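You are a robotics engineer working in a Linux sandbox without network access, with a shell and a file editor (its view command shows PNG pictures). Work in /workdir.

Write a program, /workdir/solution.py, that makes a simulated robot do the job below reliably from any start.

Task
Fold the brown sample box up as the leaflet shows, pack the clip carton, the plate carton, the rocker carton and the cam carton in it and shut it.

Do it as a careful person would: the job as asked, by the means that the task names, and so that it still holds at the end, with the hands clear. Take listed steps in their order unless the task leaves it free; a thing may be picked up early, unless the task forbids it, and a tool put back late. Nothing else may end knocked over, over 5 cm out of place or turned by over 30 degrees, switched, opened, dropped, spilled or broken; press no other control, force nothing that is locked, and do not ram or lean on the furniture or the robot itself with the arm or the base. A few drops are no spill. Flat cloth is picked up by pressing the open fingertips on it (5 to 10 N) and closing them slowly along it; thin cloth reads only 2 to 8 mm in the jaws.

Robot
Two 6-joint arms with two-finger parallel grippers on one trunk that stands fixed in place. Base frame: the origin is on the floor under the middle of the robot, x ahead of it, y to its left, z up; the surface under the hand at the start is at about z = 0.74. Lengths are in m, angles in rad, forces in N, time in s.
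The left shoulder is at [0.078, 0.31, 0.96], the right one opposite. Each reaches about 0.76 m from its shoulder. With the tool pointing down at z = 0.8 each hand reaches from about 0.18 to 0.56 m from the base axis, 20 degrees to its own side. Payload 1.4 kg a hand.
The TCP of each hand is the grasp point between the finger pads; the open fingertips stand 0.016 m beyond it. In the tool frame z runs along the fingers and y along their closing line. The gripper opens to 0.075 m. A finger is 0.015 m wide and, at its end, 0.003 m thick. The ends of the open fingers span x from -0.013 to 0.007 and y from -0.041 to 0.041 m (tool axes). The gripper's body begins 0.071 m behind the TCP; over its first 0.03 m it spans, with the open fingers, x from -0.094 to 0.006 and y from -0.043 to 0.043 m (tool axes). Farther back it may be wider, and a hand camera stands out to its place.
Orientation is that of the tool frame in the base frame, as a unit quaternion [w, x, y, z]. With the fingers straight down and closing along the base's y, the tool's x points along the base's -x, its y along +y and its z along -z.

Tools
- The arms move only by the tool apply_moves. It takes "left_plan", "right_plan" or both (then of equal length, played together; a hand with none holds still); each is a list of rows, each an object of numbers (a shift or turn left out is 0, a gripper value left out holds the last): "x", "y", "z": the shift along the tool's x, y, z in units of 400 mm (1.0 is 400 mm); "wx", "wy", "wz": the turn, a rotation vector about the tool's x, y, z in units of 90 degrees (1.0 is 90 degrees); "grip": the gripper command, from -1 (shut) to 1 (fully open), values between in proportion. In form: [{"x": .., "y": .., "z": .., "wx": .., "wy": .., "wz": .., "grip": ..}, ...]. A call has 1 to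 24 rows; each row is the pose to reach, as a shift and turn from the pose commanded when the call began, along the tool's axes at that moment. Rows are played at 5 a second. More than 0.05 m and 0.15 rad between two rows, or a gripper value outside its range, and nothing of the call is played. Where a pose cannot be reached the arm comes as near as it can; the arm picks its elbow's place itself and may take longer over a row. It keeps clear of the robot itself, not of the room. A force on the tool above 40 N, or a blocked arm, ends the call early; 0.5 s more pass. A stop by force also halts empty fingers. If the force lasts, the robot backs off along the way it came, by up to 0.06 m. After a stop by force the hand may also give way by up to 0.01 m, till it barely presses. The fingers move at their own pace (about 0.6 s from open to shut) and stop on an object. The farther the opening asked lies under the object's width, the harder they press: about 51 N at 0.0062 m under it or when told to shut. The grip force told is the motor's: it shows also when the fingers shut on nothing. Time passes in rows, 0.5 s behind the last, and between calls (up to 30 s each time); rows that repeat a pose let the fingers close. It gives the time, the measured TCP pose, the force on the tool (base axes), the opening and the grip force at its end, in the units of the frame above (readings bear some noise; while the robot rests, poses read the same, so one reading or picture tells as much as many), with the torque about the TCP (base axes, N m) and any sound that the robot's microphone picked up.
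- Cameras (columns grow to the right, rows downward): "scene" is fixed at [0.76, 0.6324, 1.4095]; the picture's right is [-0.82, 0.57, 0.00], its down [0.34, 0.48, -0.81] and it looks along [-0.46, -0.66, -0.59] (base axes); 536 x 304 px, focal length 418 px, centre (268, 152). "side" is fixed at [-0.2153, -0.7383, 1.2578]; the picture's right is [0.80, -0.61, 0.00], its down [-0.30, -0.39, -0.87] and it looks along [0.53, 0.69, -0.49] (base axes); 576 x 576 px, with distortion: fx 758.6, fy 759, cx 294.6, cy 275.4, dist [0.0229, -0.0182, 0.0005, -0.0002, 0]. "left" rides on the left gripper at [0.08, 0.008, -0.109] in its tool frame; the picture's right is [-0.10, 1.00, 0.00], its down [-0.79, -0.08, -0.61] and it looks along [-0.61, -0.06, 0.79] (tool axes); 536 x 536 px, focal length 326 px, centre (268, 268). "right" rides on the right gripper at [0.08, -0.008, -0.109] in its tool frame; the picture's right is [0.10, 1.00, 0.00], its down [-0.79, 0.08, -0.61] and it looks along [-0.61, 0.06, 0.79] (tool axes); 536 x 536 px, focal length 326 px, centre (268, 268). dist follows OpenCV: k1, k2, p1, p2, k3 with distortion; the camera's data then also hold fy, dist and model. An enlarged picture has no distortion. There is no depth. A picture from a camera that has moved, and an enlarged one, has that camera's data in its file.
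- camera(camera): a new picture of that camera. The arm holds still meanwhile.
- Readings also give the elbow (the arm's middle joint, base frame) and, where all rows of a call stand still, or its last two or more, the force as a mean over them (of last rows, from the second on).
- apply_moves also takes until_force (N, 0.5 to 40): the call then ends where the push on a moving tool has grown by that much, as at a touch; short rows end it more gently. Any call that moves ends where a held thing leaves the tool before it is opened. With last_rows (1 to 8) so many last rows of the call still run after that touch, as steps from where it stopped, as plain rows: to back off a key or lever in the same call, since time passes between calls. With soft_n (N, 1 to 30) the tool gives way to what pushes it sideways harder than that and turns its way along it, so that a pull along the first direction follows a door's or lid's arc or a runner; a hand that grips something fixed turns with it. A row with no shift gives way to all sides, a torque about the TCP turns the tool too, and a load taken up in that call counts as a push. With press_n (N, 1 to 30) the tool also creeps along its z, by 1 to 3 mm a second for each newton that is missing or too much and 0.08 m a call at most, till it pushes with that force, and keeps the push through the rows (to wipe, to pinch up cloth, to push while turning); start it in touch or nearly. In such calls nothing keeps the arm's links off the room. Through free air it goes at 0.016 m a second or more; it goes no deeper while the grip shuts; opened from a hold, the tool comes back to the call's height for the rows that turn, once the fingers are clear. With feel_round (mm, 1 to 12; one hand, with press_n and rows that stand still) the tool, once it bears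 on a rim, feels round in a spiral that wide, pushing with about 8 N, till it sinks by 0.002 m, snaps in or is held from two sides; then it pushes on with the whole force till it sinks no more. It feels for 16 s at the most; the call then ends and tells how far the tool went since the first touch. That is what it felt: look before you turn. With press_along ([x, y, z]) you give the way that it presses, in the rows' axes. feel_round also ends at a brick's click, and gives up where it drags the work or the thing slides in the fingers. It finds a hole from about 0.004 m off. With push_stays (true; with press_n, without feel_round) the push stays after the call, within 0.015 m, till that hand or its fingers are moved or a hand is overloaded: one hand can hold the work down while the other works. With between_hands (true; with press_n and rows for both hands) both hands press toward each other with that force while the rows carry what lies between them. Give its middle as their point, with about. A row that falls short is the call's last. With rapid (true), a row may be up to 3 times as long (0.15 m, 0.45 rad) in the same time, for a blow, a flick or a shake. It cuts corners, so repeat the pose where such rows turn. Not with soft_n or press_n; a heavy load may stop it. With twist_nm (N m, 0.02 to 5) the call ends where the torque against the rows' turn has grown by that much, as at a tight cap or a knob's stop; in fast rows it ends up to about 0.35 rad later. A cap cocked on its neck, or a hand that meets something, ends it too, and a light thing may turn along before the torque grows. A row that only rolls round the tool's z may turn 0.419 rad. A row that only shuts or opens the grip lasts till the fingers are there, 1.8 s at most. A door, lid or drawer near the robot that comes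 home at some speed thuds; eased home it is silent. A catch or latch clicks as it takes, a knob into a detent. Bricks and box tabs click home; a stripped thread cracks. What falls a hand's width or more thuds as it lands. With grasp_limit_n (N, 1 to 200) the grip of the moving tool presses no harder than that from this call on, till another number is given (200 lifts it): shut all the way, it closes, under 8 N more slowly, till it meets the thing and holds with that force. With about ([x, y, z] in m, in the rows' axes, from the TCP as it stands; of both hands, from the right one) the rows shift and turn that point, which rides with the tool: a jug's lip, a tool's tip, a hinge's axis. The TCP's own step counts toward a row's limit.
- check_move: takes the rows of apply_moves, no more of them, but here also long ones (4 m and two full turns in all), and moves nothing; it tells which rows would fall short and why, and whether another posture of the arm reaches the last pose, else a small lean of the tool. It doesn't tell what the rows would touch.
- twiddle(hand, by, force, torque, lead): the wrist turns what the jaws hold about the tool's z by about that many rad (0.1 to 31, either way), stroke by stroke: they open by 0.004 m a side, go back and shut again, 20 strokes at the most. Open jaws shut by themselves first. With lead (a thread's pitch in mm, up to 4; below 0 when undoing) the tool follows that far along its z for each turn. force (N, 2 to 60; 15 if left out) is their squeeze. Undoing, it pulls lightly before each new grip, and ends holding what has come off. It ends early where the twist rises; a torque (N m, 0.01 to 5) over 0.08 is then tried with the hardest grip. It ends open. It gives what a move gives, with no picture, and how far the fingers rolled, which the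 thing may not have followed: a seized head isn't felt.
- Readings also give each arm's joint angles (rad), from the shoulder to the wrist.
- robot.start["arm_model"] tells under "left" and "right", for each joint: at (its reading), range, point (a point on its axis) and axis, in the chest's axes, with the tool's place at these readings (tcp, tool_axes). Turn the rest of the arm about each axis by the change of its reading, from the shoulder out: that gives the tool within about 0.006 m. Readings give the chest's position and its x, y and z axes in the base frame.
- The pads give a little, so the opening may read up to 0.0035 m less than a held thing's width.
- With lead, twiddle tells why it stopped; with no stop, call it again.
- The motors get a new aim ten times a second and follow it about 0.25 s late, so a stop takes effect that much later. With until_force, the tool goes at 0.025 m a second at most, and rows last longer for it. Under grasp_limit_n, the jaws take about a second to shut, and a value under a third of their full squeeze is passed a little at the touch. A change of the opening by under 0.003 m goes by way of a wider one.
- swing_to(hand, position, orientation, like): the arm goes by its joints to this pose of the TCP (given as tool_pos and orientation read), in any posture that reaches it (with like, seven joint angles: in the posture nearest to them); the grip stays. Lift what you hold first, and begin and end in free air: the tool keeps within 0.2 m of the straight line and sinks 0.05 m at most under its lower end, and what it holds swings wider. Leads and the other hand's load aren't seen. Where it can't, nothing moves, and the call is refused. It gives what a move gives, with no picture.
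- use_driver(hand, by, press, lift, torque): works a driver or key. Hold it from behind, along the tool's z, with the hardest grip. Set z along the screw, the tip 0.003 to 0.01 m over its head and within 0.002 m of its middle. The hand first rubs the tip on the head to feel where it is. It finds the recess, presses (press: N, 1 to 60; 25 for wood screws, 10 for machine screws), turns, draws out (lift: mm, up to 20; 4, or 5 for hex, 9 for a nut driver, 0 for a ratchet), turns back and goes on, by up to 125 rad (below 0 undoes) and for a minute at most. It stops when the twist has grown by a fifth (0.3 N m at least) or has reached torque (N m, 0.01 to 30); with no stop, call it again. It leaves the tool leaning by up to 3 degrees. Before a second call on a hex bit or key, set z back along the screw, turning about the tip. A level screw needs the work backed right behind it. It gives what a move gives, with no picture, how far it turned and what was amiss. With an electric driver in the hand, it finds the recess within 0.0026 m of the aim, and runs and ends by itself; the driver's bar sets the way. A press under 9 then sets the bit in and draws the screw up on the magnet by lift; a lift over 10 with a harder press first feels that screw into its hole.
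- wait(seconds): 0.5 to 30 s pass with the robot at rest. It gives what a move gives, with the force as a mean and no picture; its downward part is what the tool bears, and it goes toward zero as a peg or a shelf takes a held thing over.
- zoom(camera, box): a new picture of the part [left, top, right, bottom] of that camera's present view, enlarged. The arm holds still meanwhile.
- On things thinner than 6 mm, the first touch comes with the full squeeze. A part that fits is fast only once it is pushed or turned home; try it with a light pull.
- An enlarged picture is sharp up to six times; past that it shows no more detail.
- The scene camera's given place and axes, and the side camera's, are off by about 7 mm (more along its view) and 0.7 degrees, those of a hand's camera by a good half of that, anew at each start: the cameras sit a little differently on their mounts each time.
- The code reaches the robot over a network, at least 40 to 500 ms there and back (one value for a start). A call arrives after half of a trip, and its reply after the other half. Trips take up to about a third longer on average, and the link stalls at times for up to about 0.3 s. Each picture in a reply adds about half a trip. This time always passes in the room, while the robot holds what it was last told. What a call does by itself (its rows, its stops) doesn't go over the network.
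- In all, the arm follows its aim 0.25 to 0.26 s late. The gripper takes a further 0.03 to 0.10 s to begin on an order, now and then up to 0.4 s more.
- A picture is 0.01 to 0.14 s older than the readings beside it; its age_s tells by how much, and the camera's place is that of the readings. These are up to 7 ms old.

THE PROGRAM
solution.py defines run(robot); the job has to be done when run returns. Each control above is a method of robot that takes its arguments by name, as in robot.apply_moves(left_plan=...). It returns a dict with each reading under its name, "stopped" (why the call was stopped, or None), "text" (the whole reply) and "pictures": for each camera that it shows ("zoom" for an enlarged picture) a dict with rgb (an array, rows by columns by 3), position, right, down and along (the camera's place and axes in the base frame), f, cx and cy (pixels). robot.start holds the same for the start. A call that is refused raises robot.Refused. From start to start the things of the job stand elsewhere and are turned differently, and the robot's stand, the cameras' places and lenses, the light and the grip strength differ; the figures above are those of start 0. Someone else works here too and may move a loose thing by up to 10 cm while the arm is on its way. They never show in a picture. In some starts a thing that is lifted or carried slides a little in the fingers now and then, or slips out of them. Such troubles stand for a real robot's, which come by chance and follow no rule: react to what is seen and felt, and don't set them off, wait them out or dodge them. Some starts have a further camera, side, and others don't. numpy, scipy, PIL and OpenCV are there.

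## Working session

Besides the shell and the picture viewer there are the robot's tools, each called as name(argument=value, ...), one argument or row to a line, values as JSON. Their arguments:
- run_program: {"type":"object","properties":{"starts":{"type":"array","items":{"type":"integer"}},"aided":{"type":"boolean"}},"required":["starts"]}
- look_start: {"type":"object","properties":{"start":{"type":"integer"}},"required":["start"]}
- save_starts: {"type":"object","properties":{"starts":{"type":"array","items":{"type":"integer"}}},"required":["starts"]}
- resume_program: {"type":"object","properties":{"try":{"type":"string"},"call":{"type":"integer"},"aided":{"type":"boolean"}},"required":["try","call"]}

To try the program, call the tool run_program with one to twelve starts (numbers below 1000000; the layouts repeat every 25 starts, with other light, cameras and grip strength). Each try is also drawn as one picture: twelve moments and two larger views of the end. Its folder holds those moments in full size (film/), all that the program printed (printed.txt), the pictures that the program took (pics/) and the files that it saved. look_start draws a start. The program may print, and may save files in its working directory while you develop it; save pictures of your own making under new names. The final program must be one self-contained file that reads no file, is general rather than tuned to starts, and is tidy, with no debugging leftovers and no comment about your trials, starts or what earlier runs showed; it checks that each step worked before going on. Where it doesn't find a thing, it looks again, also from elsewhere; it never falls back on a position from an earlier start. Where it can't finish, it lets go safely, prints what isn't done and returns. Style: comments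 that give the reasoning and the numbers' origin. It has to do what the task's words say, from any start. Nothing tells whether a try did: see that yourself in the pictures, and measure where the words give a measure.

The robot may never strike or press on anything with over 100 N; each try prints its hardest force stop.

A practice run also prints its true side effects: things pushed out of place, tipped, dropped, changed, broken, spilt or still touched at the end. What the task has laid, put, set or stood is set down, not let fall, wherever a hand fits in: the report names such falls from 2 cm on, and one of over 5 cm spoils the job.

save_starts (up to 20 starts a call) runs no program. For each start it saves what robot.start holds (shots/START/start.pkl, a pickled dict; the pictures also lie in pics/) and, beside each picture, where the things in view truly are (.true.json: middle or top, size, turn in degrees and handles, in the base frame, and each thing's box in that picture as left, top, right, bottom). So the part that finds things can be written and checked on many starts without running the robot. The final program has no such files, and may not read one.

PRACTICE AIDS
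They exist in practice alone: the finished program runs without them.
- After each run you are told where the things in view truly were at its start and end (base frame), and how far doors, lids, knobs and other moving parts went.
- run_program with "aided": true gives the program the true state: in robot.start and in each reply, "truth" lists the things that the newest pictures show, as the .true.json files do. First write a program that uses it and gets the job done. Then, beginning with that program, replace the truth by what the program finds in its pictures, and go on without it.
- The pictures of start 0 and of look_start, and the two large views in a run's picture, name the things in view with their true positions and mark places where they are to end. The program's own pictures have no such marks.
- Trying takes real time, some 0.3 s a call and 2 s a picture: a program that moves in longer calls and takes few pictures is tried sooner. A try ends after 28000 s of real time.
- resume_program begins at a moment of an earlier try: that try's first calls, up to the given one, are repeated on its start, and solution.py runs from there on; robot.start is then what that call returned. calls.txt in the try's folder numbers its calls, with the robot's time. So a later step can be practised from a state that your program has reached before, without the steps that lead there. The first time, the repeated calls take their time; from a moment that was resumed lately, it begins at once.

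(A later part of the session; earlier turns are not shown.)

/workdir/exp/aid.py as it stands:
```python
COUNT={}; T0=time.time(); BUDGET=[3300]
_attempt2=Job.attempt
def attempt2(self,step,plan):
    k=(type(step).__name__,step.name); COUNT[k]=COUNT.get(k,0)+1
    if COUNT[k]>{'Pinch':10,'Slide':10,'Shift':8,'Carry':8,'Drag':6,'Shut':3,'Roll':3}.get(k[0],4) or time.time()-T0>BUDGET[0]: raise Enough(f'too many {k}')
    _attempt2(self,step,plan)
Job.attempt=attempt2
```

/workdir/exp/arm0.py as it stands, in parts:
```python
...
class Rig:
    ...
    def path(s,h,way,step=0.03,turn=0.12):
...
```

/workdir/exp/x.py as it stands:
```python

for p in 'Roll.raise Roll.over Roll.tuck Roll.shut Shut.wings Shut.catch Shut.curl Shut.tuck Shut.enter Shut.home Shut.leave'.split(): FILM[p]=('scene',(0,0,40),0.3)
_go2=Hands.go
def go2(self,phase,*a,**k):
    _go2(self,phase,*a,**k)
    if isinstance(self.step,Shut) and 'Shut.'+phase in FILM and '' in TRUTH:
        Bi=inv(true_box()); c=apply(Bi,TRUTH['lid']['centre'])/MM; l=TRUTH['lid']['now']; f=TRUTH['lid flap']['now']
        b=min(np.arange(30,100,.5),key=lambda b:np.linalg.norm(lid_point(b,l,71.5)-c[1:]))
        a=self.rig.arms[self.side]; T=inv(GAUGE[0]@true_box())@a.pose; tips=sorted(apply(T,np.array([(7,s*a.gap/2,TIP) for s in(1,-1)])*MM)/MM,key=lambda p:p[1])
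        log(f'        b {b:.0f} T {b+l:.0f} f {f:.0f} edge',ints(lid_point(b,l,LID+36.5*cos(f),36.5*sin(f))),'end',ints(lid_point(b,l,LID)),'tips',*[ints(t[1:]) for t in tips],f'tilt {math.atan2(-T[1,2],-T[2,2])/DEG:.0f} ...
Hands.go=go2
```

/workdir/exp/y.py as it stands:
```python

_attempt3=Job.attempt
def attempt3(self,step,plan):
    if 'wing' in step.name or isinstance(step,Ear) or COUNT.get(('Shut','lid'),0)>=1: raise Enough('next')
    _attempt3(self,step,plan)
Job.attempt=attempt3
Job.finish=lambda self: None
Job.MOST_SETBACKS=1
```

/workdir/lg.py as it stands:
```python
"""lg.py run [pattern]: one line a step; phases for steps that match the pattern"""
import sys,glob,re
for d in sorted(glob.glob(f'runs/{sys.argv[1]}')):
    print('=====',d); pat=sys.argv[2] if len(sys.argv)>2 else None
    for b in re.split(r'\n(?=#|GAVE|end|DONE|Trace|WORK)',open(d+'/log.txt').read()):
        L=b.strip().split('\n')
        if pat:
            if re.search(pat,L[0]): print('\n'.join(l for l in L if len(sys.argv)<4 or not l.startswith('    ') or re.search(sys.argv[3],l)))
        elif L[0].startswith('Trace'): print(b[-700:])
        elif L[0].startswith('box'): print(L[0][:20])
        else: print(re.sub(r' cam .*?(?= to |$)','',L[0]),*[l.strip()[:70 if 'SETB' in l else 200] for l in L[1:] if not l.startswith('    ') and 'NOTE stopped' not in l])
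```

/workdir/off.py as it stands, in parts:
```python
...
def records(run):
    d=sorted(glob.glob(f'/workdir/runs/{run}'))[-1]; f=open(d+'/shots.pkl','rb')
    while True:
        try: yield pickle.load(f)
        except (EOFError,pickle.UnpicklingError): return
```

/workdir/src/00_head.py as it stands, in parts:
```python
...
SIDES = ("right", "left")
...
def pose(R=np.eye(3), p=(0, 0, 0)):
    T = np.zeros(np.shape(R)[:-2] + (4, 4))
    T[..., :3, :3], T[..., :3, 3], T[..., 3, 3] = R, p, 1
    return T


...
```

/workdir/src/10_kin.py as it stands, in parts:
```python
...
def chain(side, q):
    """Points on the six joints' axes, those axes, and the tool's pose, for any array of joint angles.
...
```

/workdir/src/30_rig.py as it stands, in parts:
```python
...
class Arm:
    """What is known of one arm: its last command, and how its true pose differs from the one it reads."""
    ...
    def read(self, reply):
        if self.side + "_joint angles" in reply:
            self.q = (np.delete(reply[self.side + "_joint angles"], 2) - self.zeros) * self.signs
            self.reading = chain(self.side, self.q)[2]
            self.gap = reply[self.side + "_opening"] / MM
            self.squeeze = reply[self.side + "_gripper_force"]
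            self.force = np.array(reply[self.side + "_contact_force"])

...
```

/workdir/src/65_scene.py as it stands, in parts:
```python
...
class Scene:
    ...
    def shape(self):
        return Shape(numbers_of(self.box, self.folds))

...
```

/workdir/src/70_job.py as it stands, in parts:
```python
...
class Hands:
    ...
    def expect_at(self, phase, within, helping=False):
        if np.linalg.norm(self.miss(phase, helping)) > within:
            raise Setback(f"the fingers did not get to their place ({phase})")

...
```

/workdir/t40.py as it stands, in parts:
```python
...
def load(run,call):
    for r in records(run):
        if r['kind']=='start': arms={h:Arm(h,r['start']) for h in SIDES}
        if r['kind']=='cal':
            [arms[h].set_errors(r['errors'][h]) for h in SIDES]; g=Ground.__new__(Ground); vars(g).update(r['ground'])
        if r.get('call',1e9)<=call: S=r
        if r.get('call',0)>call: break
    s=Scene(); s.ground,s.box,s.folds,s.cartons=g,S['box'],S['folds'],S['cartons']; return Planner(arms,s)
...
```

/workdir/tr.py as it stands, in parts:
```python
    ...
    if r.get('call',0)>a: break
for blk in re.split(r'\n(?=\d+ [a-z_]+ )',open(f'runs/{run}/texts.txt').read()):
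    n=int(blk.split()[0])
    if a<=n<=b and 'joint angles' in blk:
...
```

View /workdir/v/m.png

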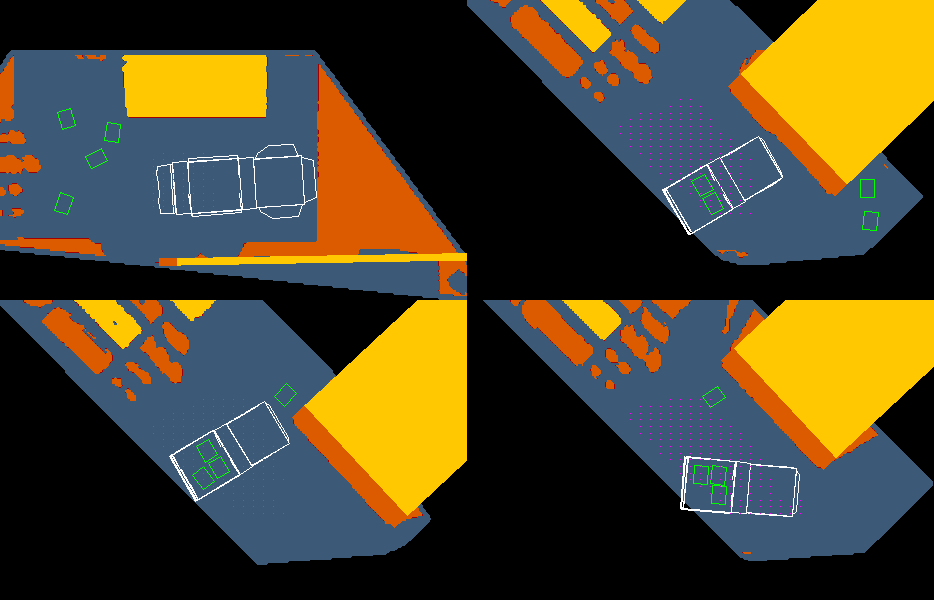

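```bash
cd /workdir && python3 lg.py '068_start12[568]' | grep -v 'Pinch\|Ear\|Roll\|WORK\|^box\|LiftLid' | sed 's/NOTE.*=>/=>/; s/{.*//; s/the fingers did not get to their place//' | cut -c1-130; sed -n '/^class Ground/,/^def /p' src/60_sight.py
```

```text
===== runs/068_start125
#66 Carry clip r13 to 345,-500,-45 REPLAN => 490,-8,-18 
#71 Carry clip r13 to 345,-500,-45 SETBACK grip no clear way for the Rarm => 490,-5,-19 
#93 Carry clip r13 to 330,-500,0 REPLAN => 485,-3,-18 
#97 Carry clip r13 to 330,-500,0 => 331,-500,-1 
#110 Carry plate l22 to 510,265,0 => 509,265,0 
#122 Carry rocker l16 to 600,235,0 => 602,239,2 
#134 Carry to 240,-500,0 REPLAN => 444,98,-46 
#138 Carry to 240,-500,0 => 238,-503,0 
#151 Slide box l31 to 400,0,-20 => 391,-33,-25 
#488 Shift box l37 to 460,60,-30 => 461,58,-30 
#673 Shift box l29 to 300,0,30 => 302,5,30 
#710 Carry plate l17 to 344,-6,30 => 342,-7,30 
#725 Carry rocker l13 to 289,-38,30 REPLAN => 602,236,2 
#729 Carry rocker l13 to 289,-38,30 => 288,-39,27 
#741 Carry clip r10 to 262,9,30 => 333,-504,-1 
#754 Carry clip r7 to 318,40,30 => 336,-500,-2 
#767 Carry clip r7 to 262,8,30 => 333,-501,0 
#775 Carry clip r9 to 263,9,30 => 334,-501,0 
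GAVE UP too many (Carry, clip)
end 1570s real 1248s calls 785
===== runs/068_start126
#216 Carry plate r21 to 375,-470,0 => 378,-471,-2 
#231 Shift box r31 to 380,-30,-20 => 382,-30,-20 
#454 Shift box r35 to 360,0,0 => 362,-2,0 
#635 Carry clip l13 to 373,48,0 REPLAN => 607,64,120 
#638 Carry clip l13 to 373,48,0 => 368,51,1 
#650 Carry rocker l9 to 373,-6,0 REPLAN => 614,-44,123 
#653 Carry to 373,-6,0 REPLAN => 586,156,-10 
#655 Carry to 373,-6,0 => 372,-2,-2 
#668 Carry plate r25 to 309,-6,0 REPLAN => 377,-470,1 
#673 Carry plate r22 to 309,-6,0 => 312,-7,0 
#692 Shift box r34 to 320,-60,0 => 320,-54,0 
#706 Carry rocker r13 to 288,-32,0 SETBACK grip  (lower) => 613,-43,125 
#732 Carry rocker r13 to 296,-22,-3 REPLAN => 609,-42,123 
#735 Carry rocker r13 to 296,-22,-3 SETBACK grip  (lower) => 608,-47,-56 
#757 Carry rocker r12 to 306,-10,-4 REPLAN => 627,-31,124 
#759 Carry rocker r13 to 306,-10,-4 REPLAN => 612,-38,123 
#761 Carry rocker r13 to 306,-10,-4 SETBACK grip  (lower) => 609,-41,125 
#783 Carry rocker r13 to 315,1,-5 REPLAN => 604,-41,123 
GAVE UP too many (Carry, rocker)
end 1247s real 1095s calls 789
===== runs/068_start128
NOTE the Rforearm leant on something, up to 80 N box 294,-115,-61 
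#66 Carry plate l22 to 510,265,0 => 508,264,0 
#78 Carry rocker l20 to 585,235,0 => 585,234,1 
#90 Carry to 615,-155,-45 REPLAN => 571,78,41 
#93 Carry to 615,-155,-45 => 615,-156,136 
#104 Slide box l27 to 400,0,-20 => 387,-22,-29 
#422 Shift box r42 to 420,-120,-50 => 420,-114,-49 
#496 Carry clip l13 to 450,190,0 REPLAN => 613,-7,-44 
#499 Carry clip l13 to 450,190,0 REPLAN => 608,-5,-44 
#501 Carry clip l13 to 450,190,0 => 450,189,1 
#512 Shift box l32 to 520,30,-50 => 519,28,-50 
#681 Carry clip l8 to 240,-35,0 REPLAN => 452,189,1 
#684 Carry clip l8 to 240,-35,0 => 243,-35,-1 
#695 Shift box l34 to 400,90,30 => 402,87,30 
#729 Carry clip l17 to 392,43,30 REPLAN => 240,-37,-4 
#732 Carry clip l13 to 392,43,30 => 397,46,31 
#745 Carry plate l12 to 448,75,30 => 448,80,32 
#760 Carry rocker l15 to 366,90,30 => 365,92,36 
end 1426s real 1204s calls 804
class Ground:
    """The table's outline and the things on it that are to stay as they are."""

    LEAFLET_HEIGHT, LEAFLET_LEAN, CLUTTER_HEIGHT = 0.27, 33, 0.035

    def __init__(self, views, box, own_things):
        share, seen = from_above(views, lambda view: view.table)
        table = ndimage.binary_opening(share > 0.25, iterations=2)
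        outline = footprint([CELLS[sum(patches_of(table, 150), np.zeros_like(table))]])
        self.inside = distance_to(~outline) - distance_to(outline)
        foreign = (self.inside > 0.015) & seen & (distance_to(footprint(own_things)) > 0.02)
        clutter = foreign & (share < 0.3)
        large = sorted(patches_of(clutter, 400), key=lambda patch: cdist(CELLS[patch], [box[:2, 3]]).min())
        # Small shiny things mirror the table's colour, and show by their edges alone.
        plain, _ = from_above(views, lambda view: cv2.dilate(view.ridges, np.ones((3, 3))) < 0, 0.005)
        small = foreign & (plain < 0.4) & (distance_to(sum(large, np.zeros_like(table))) > 0.03)
        clutter = sum(patches_of(small, 5), clutter)
        self.to_clutter, self.to_tall = distance_to(clutter), distance_to(sum(large[1:], np.zeros_like(table)))
        self.leaflets = [self.foot_of(CELLS[patch], box) for patch in large[:1]]

    @staticmethod
    def foot_of(cells, box):
        """The frame and the length of the leaflet's foot: its longest straight border that faces the box."""
        feet = []
        for angle in range(-90, 90):
            behind, along = ((cells - box[:2, 3]) @ heading(a)[:2] for a in (angle, angle + 90))
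            border = along[behind < behind.min() + 0.02]
            middle = (behind.min(), (border.min() + border.max()) / 2, 0)
            feet.append((len(border) * (behind.min() > 0), on_table(*box[:2, 3], angle) @ pose(p=middle), np.ptp(border)))
        return max(feet, key=lambda foot: foot[0])[1:]

    def on_table(self, points):
        """How far points lie inside the table's outline."""
        return sample(self.inside, cells_of(points))

    def clearance(self, points):
        """How far points on the table lie from all that stands on it."""
        return sample(self.to_clutter, cells_of(points))

    def distance(self, points):
        """How far points in the air lie from it. The leaflet leans back; other large things count as upright."""
        height = points[..., 2] - TABLE
        distance = np.minimum(np.maximum(self.clearance(points), height - self.CLUTTER_HEIGHT),
                              np.maximum(sample(self.to_tall, cells_of(points)), height - self.LEAFLET_HEIGHT))
        for foot, length in self.leaflets:
            x, y, _ = np.moveaxis(apply(inv(foot), points), -1, 0)
            before = height * sin(self.LEAFLET_LEAN) - x * cos(self.LEAFLET_LEAN)
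            beside, above = abs(y) - length / 2 - 0.01, height - self.LEAFLET_HEIGHT
            distance = np.minimum(distance, np.maximum.reduce([before, beside, above]))
        return distance


# ---------------------------------------------------------------- the cartons

CARTON_COLOURS = {
    "clip carton": lambda warm, green: (warm > 1.25) & (green > 0.22),  # yellow
    "plate carton": lambda warm, green: (warm < -0.27) & (green < 0.08),  # blue
    "rocker carton": lambda warm, green: (warm > 0.9) & (green < -0.28),  # red
    "cam carton": lambda warm, green: (warm < 0.5) & (green > 0.17),  # green
}


def climb(score, start, steps, rounds):
```

```bash
cd /workdir && cat > t45.py <<'EOF'
"""t45.py runglob...: postures at calls with leaning/force stops"""
from off import *
import re,json
for run in [os.path.basename(d) for g in sys.argv[1:] for d in sorted(glob.glob('runs/'+g))]:
  arms={h:Arm(h,next(iter(records(run)))['start']) for h in SIDES}; last={}
  for blk in re.split(r'\n(?=\d+ [a-z_]+ )',open(f'runs/{run}/texts.txt').read()):
    if 'joint angles' not in blk: continue
    d={l.split(':')[0]:json.loads(l.split(':')[1]) for l in blk.split('\n') if l.startswith(('left_','right_'))}
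    note=[l for l in blk.split('\n') if re.search('leant|passed its limit|blocked',l)]
    for h,A in arms.items():
        A.read(d); p=chain(h,A.q)[0]; now='elbow %s wrist %s tcp %s'%tuple(re.sub(r'\s+',',',str((x*100).round().astype(int))[1:-1].strip()) for x in (p[2],p[3],A.pose[:3,3]))
        if note and h in note[0] and ('swing' in blk.split()[1] or 'limit' not in note[0]): print(run[-3:],*blk.split()[:2],note[0][-90:][:45] if 'leant' in note[0] else note[0][22:60],'|',last.get(h),'->',now)
        last[h]=now
EOF
python3 t45.py '068*' 059_start100; ls runs/068_start125/ | tr '\n' ' '; python3 - <<'EOF'
import cv2,numpy as np,glob
a=[cv2.imread(f) for s in (0,3) for f in sorted(glob.glob(f'/workdir/shots/{s}/pics/*scene.png'))]
cv2.imwrite('/workdir/v/m.png',np.hstack(a))
EOF
```

```text
125 744 swing_to the right forearm leant on something, up to 2 | elbow 10,-33,122 wrist 29,-48,128 tcp 34,-52,104 -> elbow 12,-35,122 wrist 31,-51,124 tcp 35,-52,100
125 757 swing_to the right forearm leant on something, up to 1 | elbow 9,-34,122 wrist 21,-56,128 tcp 24,-61,104 -> elbow 11,-36,122 wrist 26,-57,121 tcp 29,-58,97
125 769 swing_to the right forearm leant on something, up to 4 | elbow 8,-32,122 wrist 28,-47,121 tcp 27,-47,96 -> elbow 14,-37,121 wrist 32,-54,114 tcp 31,-48,91
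125 777 swing_to the right forearm leant on something, up to 3 | elbow 8,-32,122 wrist 28,-47,120 tcp 27,-47,96 -> elbow 14,-37,121 wrist 32,-54,115 tcp 31,-48,91
125 778 swing_to the right forearm leant on something, up to 9 | elbow 14,-37,121 wrist 32,-54,115 tcp 31,-48,91 -> elbow 10,-36,122 wrist 25,-55,118 tcp 26,-51,93
128 20 swing_to the right forearm leant on something, up to 8 | elbow 17,-33,121 wrist 39,-39,131 tcp 46,-32,109 -> elbow 12,-35,122 wrist 31,-49,130 tcp 38,-49,106
100 16 swing_to the right forearm leant on something, up to 1 | elbow 13,-21,121 wrist 26,-3,133 tcp 30,9,112 -> elbow 13,-35,122 wrist 32,-49,128 tcp 38,-48,104
calls.txt film film.png log.txt pics printed.txt shots.pkl solution.py texts.txt 
```

View /workdir/v/m.png

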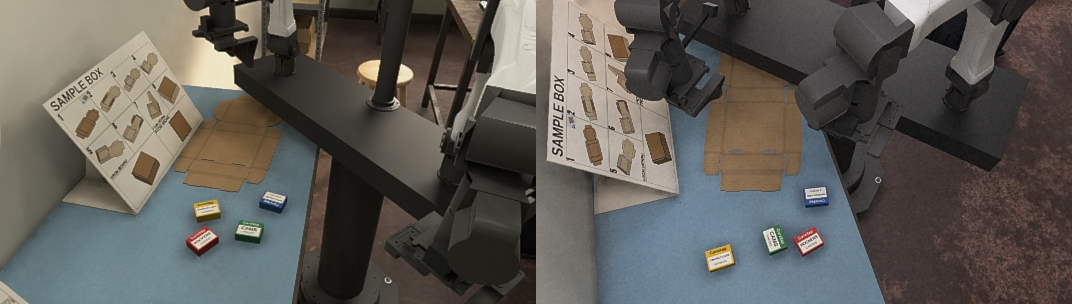

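```bash
cd /workdir && python3 - <<'EOF'
import cv2,numpy as np,glob,json
for f in sorted(glob.glob('/workdir/shots/[0-9]*/pics/*s[ic][de][en]*.json')):
    if 'true' in f: continue
    d=json.load(open(f)); s=f.split('/')[3]
    if s in '0 1 3 4 5 9 10'.split(): print(s,f[-10:-5],np.round(d['position'],2),end='; ')
a=cv2.imread('/workdir/runs/068_start125/film.png'); print(a.shape)
cv2.imwrite('/workdir/v/m.png',cv2.resize(a[a.shape[0]*3//5:],None,fx=.6,fy=.6,interpolation=cv2.INTER_AREA))
EOF
```

```text
0 scene [0.76 0.63 1.41]; 0 _side [-0.22 -0.74  1.26]; 1 scene [0.88 0.14 1.53]; 1 _side [0.75 0.67 1.1 ]; 10 scene [0.69 0.72 1.36]; 10 _side [0.12 0.04 1.84]; 3 scene [0.68 0.23 1.61]; 3 _side [0.58 0.72 1.1 ]; 4 scene [0.57 0.5  1.56]; 4 _side [0.93 0.63 1.1 ]; 5 scene [0.51 0.68 1.47]; 5 _side [0.32 1.5  1.52]; 9 scene [0.58 0.53 1.63]; 9 _side [0.39 0.87 1.17]; (1000, 1280, 3)
```

View /workdir/v/m.png

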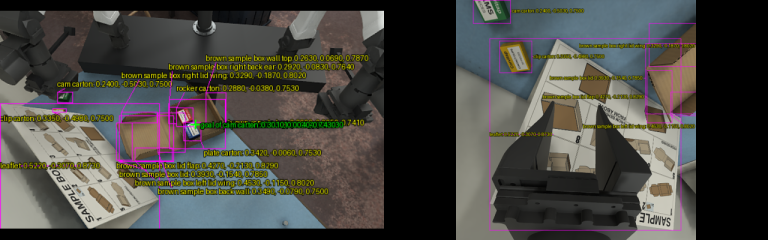

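```bash
cd /workdir && python3 - <<'EOF'
import cv2,numpy as np,glob
a=[cv2.resize(cv2.imread(f),(330,330),interpolation=cv2.INTER_AREA) for s in (0,5,9,12) for f in sorted(glob.glob(f'/workdir/shots/{s}/pics/*side.png'))]
cv2.imwrite('/workdir/v/m.png',np.hstack(a))
EOF
```

```text
(no output)
```

View /workdir/v/m.png

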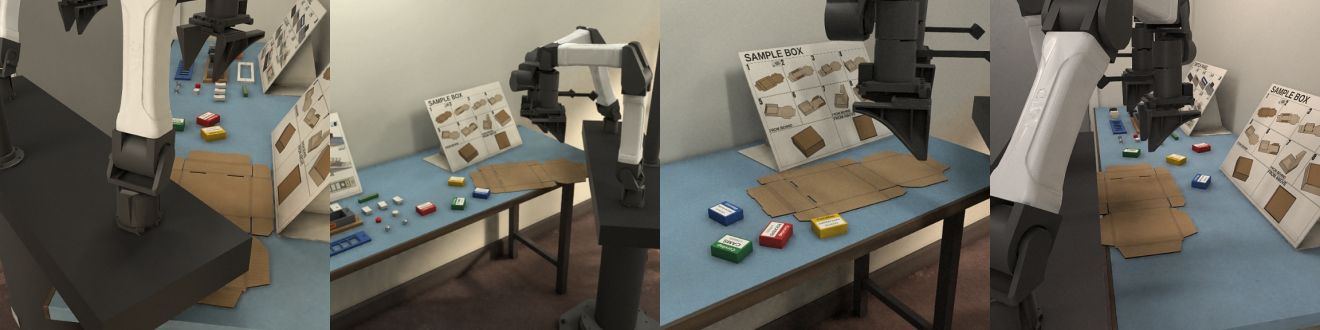

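```bash
cd /workdir && sed -n '/^class Unknown/,/^class Ground/p' src/60_sight.py; grep -A6 '^def patches_of' src/60_sight.py; grep -h -B3 'SETBACK.*force on' runs/068*/log.txt | grep -v 'NOTE\|^--\|look\|Carry\|=>' | cut -c1-60 | grep -B1 'SETBACK [^a]' | grep -v '^--' | paste - - | cut -c1-120
```

```text
class Unknown:
    """Stands for the ground until it has been seen: anything ahead may be as tall as the leaflet."""

    @staticmethod
    def distance(points):
        return np.maximum(points[..., 2] - TABLE - Ground.LEAFLET_HEIGHT, 0.3 - points[..., 0])


class Ground:
def patches_of(mask, cells):
    """The connected parts of a mask that have so many cells at least."""
    labels, _ = ndimage.label(mask)
    return [labels == i for i, size in enumerate(np.bincount(labels.ravel())) if i and size >= cells]


def find_box(views, folds, yaws):
    grip: err -6,1,-4 gap 58/67 sq 0 F 1,-1,20 	  SETBACK lift stopped in row 6 (Rhand): the force on the to
    press: err -2,0,-3 gap 75/75 sq 0 F 0,1,20 	  SETBACK grip stopped in row 3 (Rhand): the force on the to
    press: err -4,0,-3 gap 75/75 sq 0 F -1,0,18 	  SETBACK grip stopped in row 3 (Rhand): the force on the to
    grip: err -6,-1,-8 gap 54/64 sq 2 F 2,0,19 	  SETBACK lift stopped in row 6 (Lhand): the force on the to
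    lift: err -2,0,-2 gap 54/56 sq 5 F -2,0,19 	  SETBACK open stopped in row 1 (Lhand): the force on the to
    lift: err -8,-2,-4 gap 43/60 sq 0 F -2,0,21 	  SETBACK fold stopped in row 18 (Lhand): the force on the t
```

```bash
cd /workdir && wc -l src/*.py exp/dev.py exp/aid.py exp/x.py exp/y.py && cat mk.sh && cat src/00_head.py src/30_rig.py
```

```text
   111 src/00_head.py
   112 src/10_kin.py
   122 src/20_box.py
   188 src/30_rig.py
   185 src/40_plan.py
   562 src/50_steps.py
   333 src/60_sight.py
   152 src/62_track.py
   212 src/65_scene.py
   428 src/70_job.py
   102 exp/dev.py
     7 exp/aid.py
    11 exp/x.py
     8 exp/y.py
  2533 total
#!/bin/bash
cat "$@" > /workdir/solution.py && python3 -m py_compile /workdir/solution.py
import contextlib
import functools
import itertools
import math
import re
from collections import namedtuple

import cv2
import numpy as np
from scipy import ndimage, optimize
from scipy.spatial.distance import cdist
from scipy.spatial.transform import Rotation

MM = 1e-3
DEG = math.pi / 180
X, Y, Z = np.eye(3)
SIDES = ("right", "left")
OTHER = {"left": "right", "right": "left"}
TABLE = 0.74


class Setback(Exception):
    """A step did not go as planned; it may be tried again after a new look."""


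# ---------------------------------------------------------------- poses (4 x 4 matrices)

def sin(degrees):
    return math.sin(degrees * DEG)


def cos(degrees):
    return math.cos(degrees * DEG)


def unit(v):
    v = np.asarray(v, float)
    return v / np.maximum(np.linalg.norm(v, axis=-1, keepdims=True), 1e-12)


def heading(degrees):
    return np.array([cos(degrees), sin(degrees), 0.0])


def bearing(v):
    return math.atan2(v[1], v[0]) / DEG


def rot(vector):
    """Rotation matrix of a rotation vector."""
    return cv2.Rodrigues(np.asarray(vector, float))[0]


def rotvec(R):
    return Rotation.from_matrix(R).as_rotvec()


def pose(R=np.eye(3), p=(0, 0, 0)):
    T = np.zeros(np.shape(R)[:-2] + (4, 4))
    T[..., :3, :3], T[..., :3, 3], T[..., 3, 3] = R, p, 1
    return T


def nudge(v):
    """The pose of six numbers: a rotation vector and a shift."""
    return pose(rot(v[:3]), v[3:])


def on_table(x, y, yaw):
    return pose(rot(Z * yaw * DEG), (x, y, TABLE))


def place_of(T):
    return np.array([T[0, 3], T[1, 3], bearing(T[:, 0])])


def turned(point, vector):
    """A turn about an axis through a point."""
    R = rot(vector)
    return pose(R, point - R @ point)


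def inv(T):
    return np.linalg.inv(T)


def apply(T, points):
    return np.asarray(points, float) @ T[:3, :3].T + T[:3, 3]


def blend(A, B, t):
    """The pose a fraction t of the way from A to B."""
    turn = rotvec(A[:3, :3].T @ B[:3, :3])
    return pose(A[:3, :3] @ rot(t * turn), A[:3, 3] + t * (B[:3, 3] - A[:3, 3]))


def apart(A, B):
    """Distance and angle between two poses."""
    c = (np.trace(A[:3, :3].T @ B[:3, :3]) - 1) / 2
    return np.linalg.norm(A[:3, 3] - B[:3, 3]), math.acos(min(1.0, max(-1.0, c)))


def wrap(degrees, period=360):
    return (degrees + period / 2) % period - period / 2


def block_distance(points, low, high):
    """How far points lie outside an axis-parallel block."""
    return np.linalg.norm(np.maximum(np.maximum(low - points, points - high), 0), axis=-1)


# ---------------------------------------------------------------- driving the arms

# One pose of a motion: the tool's pose, the opening expected and the one asked for (mm), and the force
# that the hand is to push with (N) at a point of the tool.
Key = namedtuple("Key", "T gap grip force at")


def key(R, point, place, gap, grip=None, force=(0, 0, 0), at=None):
    """The tool turned by R, with its point (mm, tool frame) at a place (mm)."""
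    T = pose(R, (np.asarray(place, float) - R @ point) * MM)
    return Key(T, gap, gap if grip is None else grip, np.asarray(force, float),
               np.asarray(point if at is None else at, float) * MM)


def stacked(keys):
    """Many keys as one whose fields are arrays."""
    return Key(*map(np.array, zip(*keys)))


def raised(k, height):
    """A key lifted by so many mm, with no force."""
    return k._replace(T=pose(p=Z * height * MM) @ k.T, force=np.zeros(3))


def facing(camera_side, lean=0.0, toward=None):
    """Tool axes with the fingers down and the camera toward a bearing, the hand leaning toward another."""
    x = heading(camera_side)
    tipped = rot(np.cross(Z, heading(camera_side if toward is None else toward)) * lean * DEG)
    return tipped @ np.array([x, np.cross(-Z, x), -Z]).T


def foremost(points, direction):
    """The point that lies farthest in a direction, or the mean of those within a millimetre or so of it."""
    weights = np.exp(points @ direction - (points @ direction).max())
    return weights @ points / weights.sum()


def lowest_corner(R, gap):
    return foremost(np.array([(x, s * (gap / 2 + 1.5), TIP) for x in (-7, 7) for s in (-1, 1)]), -R[2])


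def finger_points(R, gap, height):
    """Points along the fingers' outer edges (mm, tool frame), up to so far above their lowest one."""
    back = np.arange(0, 60, 2)
    points = np.vstack([np.c_[x, s * (gap / 2 + 2 + 0.2 * back), TIP - back] for x in (7 + 0 * back, -8 - 0.78 * back) for s in (-1, 1)])
    return points[points @ R[2] < (points @ R[2]).min() + height]


# An arm's errors, in rad and m. Rows: the joints' offsets, their sag per N m of load, the pose of the arm's stand,
# and that of the camera's mount. This type of arm leans back by a degree, and its wrist's joints are the soft ones.
USUAL_ERRORS = np.array([[0] * 6, [0, 0.6, 0.4, 8, 15, 15], [0, -18, 0, 0, 0, -1], [0] * 6]) / 1000
ERROR_SPREAD = np.array([[6, 16, 16, 36, 30, 40], [1, 1, 2, 5, 15, 70], [8, 6, 4, 2, 2, 2.5], [7, 6, 6, 3, 3, 6]]) / 1000


class Arm:
    """What is known of one arm: its last command, and how its true pose differs from the one it reads."""

    def __init__(self, side, start):
        self.side = side
        # The readings count some of the left arm's joints the other way, and have a dummy in third place.
        self.signs = np.array((-1, 1, 1, 1, -1, -1) if side == "left" else (1,) * 6)
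        self.zeros = np.array((0, 0, 0, 0, math.pi / 2, 0))
        self.home = joints_for(side, pose(facing(180), ARM_BASE[side] + (0.3, 0, -0.11)))
        self.set_errors(USUAL_ERRORS)
        self.read(start)
        self.command, self.grip = self.reading, self.gap
        picture = start["pictures"][side]
        axes = rot(rotvec(np.array([picture["right"], picture["down"], picture["along"]]).T))
        self.mount = inv(self.reading) @ pose(axes, picture["position"])
        self.focal, self.centre = picture["f"], np.array([picture["cx"], picture["cy"]]) - 0.5

    def read(self, reply):
        if self.side + "_joint angles" in reply:
            self.q = (np.delete(reply[self.side + "_joint angles"], 2) - self.zeros) * self.signs
            self.reading = chain(self.side, self.q)[2]
            self.gap = reply[self.side + "_opening"] / MM
            self.squeeze = reply[self.side + "_gripper_force"]
            self.force = np.array(reply[self.side + "_contact_force"])

    def set_errors(self, errors):
        """The stand's error counts from the home posture, where the robot's own readings are nearly right."""
        self.errors, self.stand = errors, np.eye(4)
        read, bent = chain(self.side, self.home)[2], self.true_pose(self.home)
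        self.stand = pose(p=read[:3, 3]) @ nudge(errors[2]) @ pose(p=-bent[:3, 3])

    def true_pose(self, q):
        offset, sag = self.errors[:2]
        return self.stand @ chain(self.side, q + offset + sag * weight_torques(self.side, q))[2]

    def camera_pose(self, q):
        return self.true_pose(q) @ self.mount @ nudge(self.errors[3])

    def project(self, camera, points):
        """Pixels and depths of points, seen from one pose of the hand's camera or from each of many."""
        local = (points - camera[..., None, :3, 3]) @ camera[..., :3, :3]
        return self.centre + self.focal * local[..., :2] / np.maximum(local[..., 2:], 0.01), local[..., 2]

    @property
    def pose(self):
        return self.true_pose(self.q)

    @property
    def balls(self):
        return balls(self.side, joints_for(self.side, self.pose), self.gap)

    def aim(self, frame, k):
        """The joint angles to command so that the tool truly takes a key and pushes as it says."""
        offset, sag = self.errors[:2]
        T = inv(self.stand) @ frame @ k.T
        q = joints_for(self.side, T)
        push = wind_up(self.side, q, k.force @ frame[:3, :3].T, dot(T[..., :3, :3], k.at[..., None, :]) + T[..., :3, 3])
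        return q - offset - sag * weight_torques(self.side, q) + push


class Rig:
    """The robot's calls. Rows count from the commanded pose, so that pose is kept track of here."""

    def __init__(self, robot):
        self.robot = robot
        self.arms = {side: Arm(side, robot.start) for side in SIDES}
        self.clicks = 0

    def call(self, name, **arguments):
        try:
            reply = getattr(self.robot, name)(**arguments)
        except self.robot.Refused as refusal:
            raise Setback(f"{name} was refused: {refusal}") from None
        for arm in self.arms.values():
            arm.read(reply)
        self.clicks += sum(line.count("click") for line in reply["text"].splitlines() if line.startswith("heard"))
        return reply

    def check(self, sides, reply):
        # A command that is cut short by a little only takes a little off the push.
        if reply["stopped"] or any(float(short) > 0.015 for short in re.findall(r"short by ([\d.]+) m", reply["text"])):
            for arm in map(self.arms.get, sides):
                arm.command, arm.grip = arm.reading, min(arm.grip, arm.gap)
            raise Setback(reply["stopped"] or "a hand fell short")

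    def swing(self, side, q):
        """Go through free air by the joints. The pose is absolute, which also rights the tracked command."""
        arm, T = self.arms[side], chain(side, q)[2]
        x, y, z, w = Rotation.from_matrix(T[:3, :3]).as_quat().tolist()
        try:
            reply = self.call("swing_to", hand=side, position=T[:3, 3].tolist(), orientation=[w, x, y, z],
                              like=np.insert(q * arm.signs + arm.zeros, 2, 0).tolist())
        except Setback:
            self.play({side: [(T, arm.grip) for T in chain(side, np.linspace(arm.q, q, 12)[1:])[2]]}, 30)
        else:
            arm.command = T
            self.check([side], reply)

    def play(self, targets, pace, **options):
        """Take one hand or both through commanded poses with their openings, at most pace mm a row."""
        def rows_needed(A, a, B, b):
            distance, angle = apart(A, B)
            return math.ceil(max(distance / MM / pace, angle / 0.12, abs(b - a) / pace / 2, 1))

        def row(arm, T, grip):
            D = inv(arm.command) @ T
            numbers = np.r_[D[:3, 3] / 0.4, rotvec(D[:3, :3]) / (90 * DEG), np.clip(2 * grip / FULL_GAP - 1, -1, 1)]
            return dict(zip(("x", "y", "z", "wx", "wy", "wz", "grip"), numbers.tolist()))

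        arms, moments = [self.arms[side] for side in targets], []
        stops = [[(arm.command, arm.grip) for arm in arms], *zip(*targets.values())]
        for before, after in zip(stops, stops[1:]):
            legs = [(*a, *b) for a, b in zip(before, after)]
            n = max(rows_needed(*leg) for leg in legs)
            moments += [[(blend(A, B, i / n), a + (b - a) * i / n) for A, a, B, b in legs] for i in range(1, n + 1)]
        for first in range(0, len(moments), 24):
            tracks = dict(zip(arms, zip(*moments[first:first + 24])))
            plans = {arm.side + "_plan": [row(arm, *stop) for stop in track] for arm, track in tracks.items()}
            reply = self.call("apply_moves", **plans, **options)
            for arm, track in tracks.items():
                arm.command, arm.grip = track[-1]
            self.check(targets, reply)

    def go(self, frame, keys, pace=25, **options):
        """Take each hand that is named through its keys."""
        targets = {side: [(chain(side, self.arms[side].aim(frame, k))[2], k.grip) for k in own] for side, own in keys.items()}
        self.play(targets, pace, **options)

    def set_grip(self, side, grip):
        arm = self.arms[side]
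        if abs(arm.grip - grip) > 3:
            self.play({side: [(arm.command, grip)]}, 40)
```

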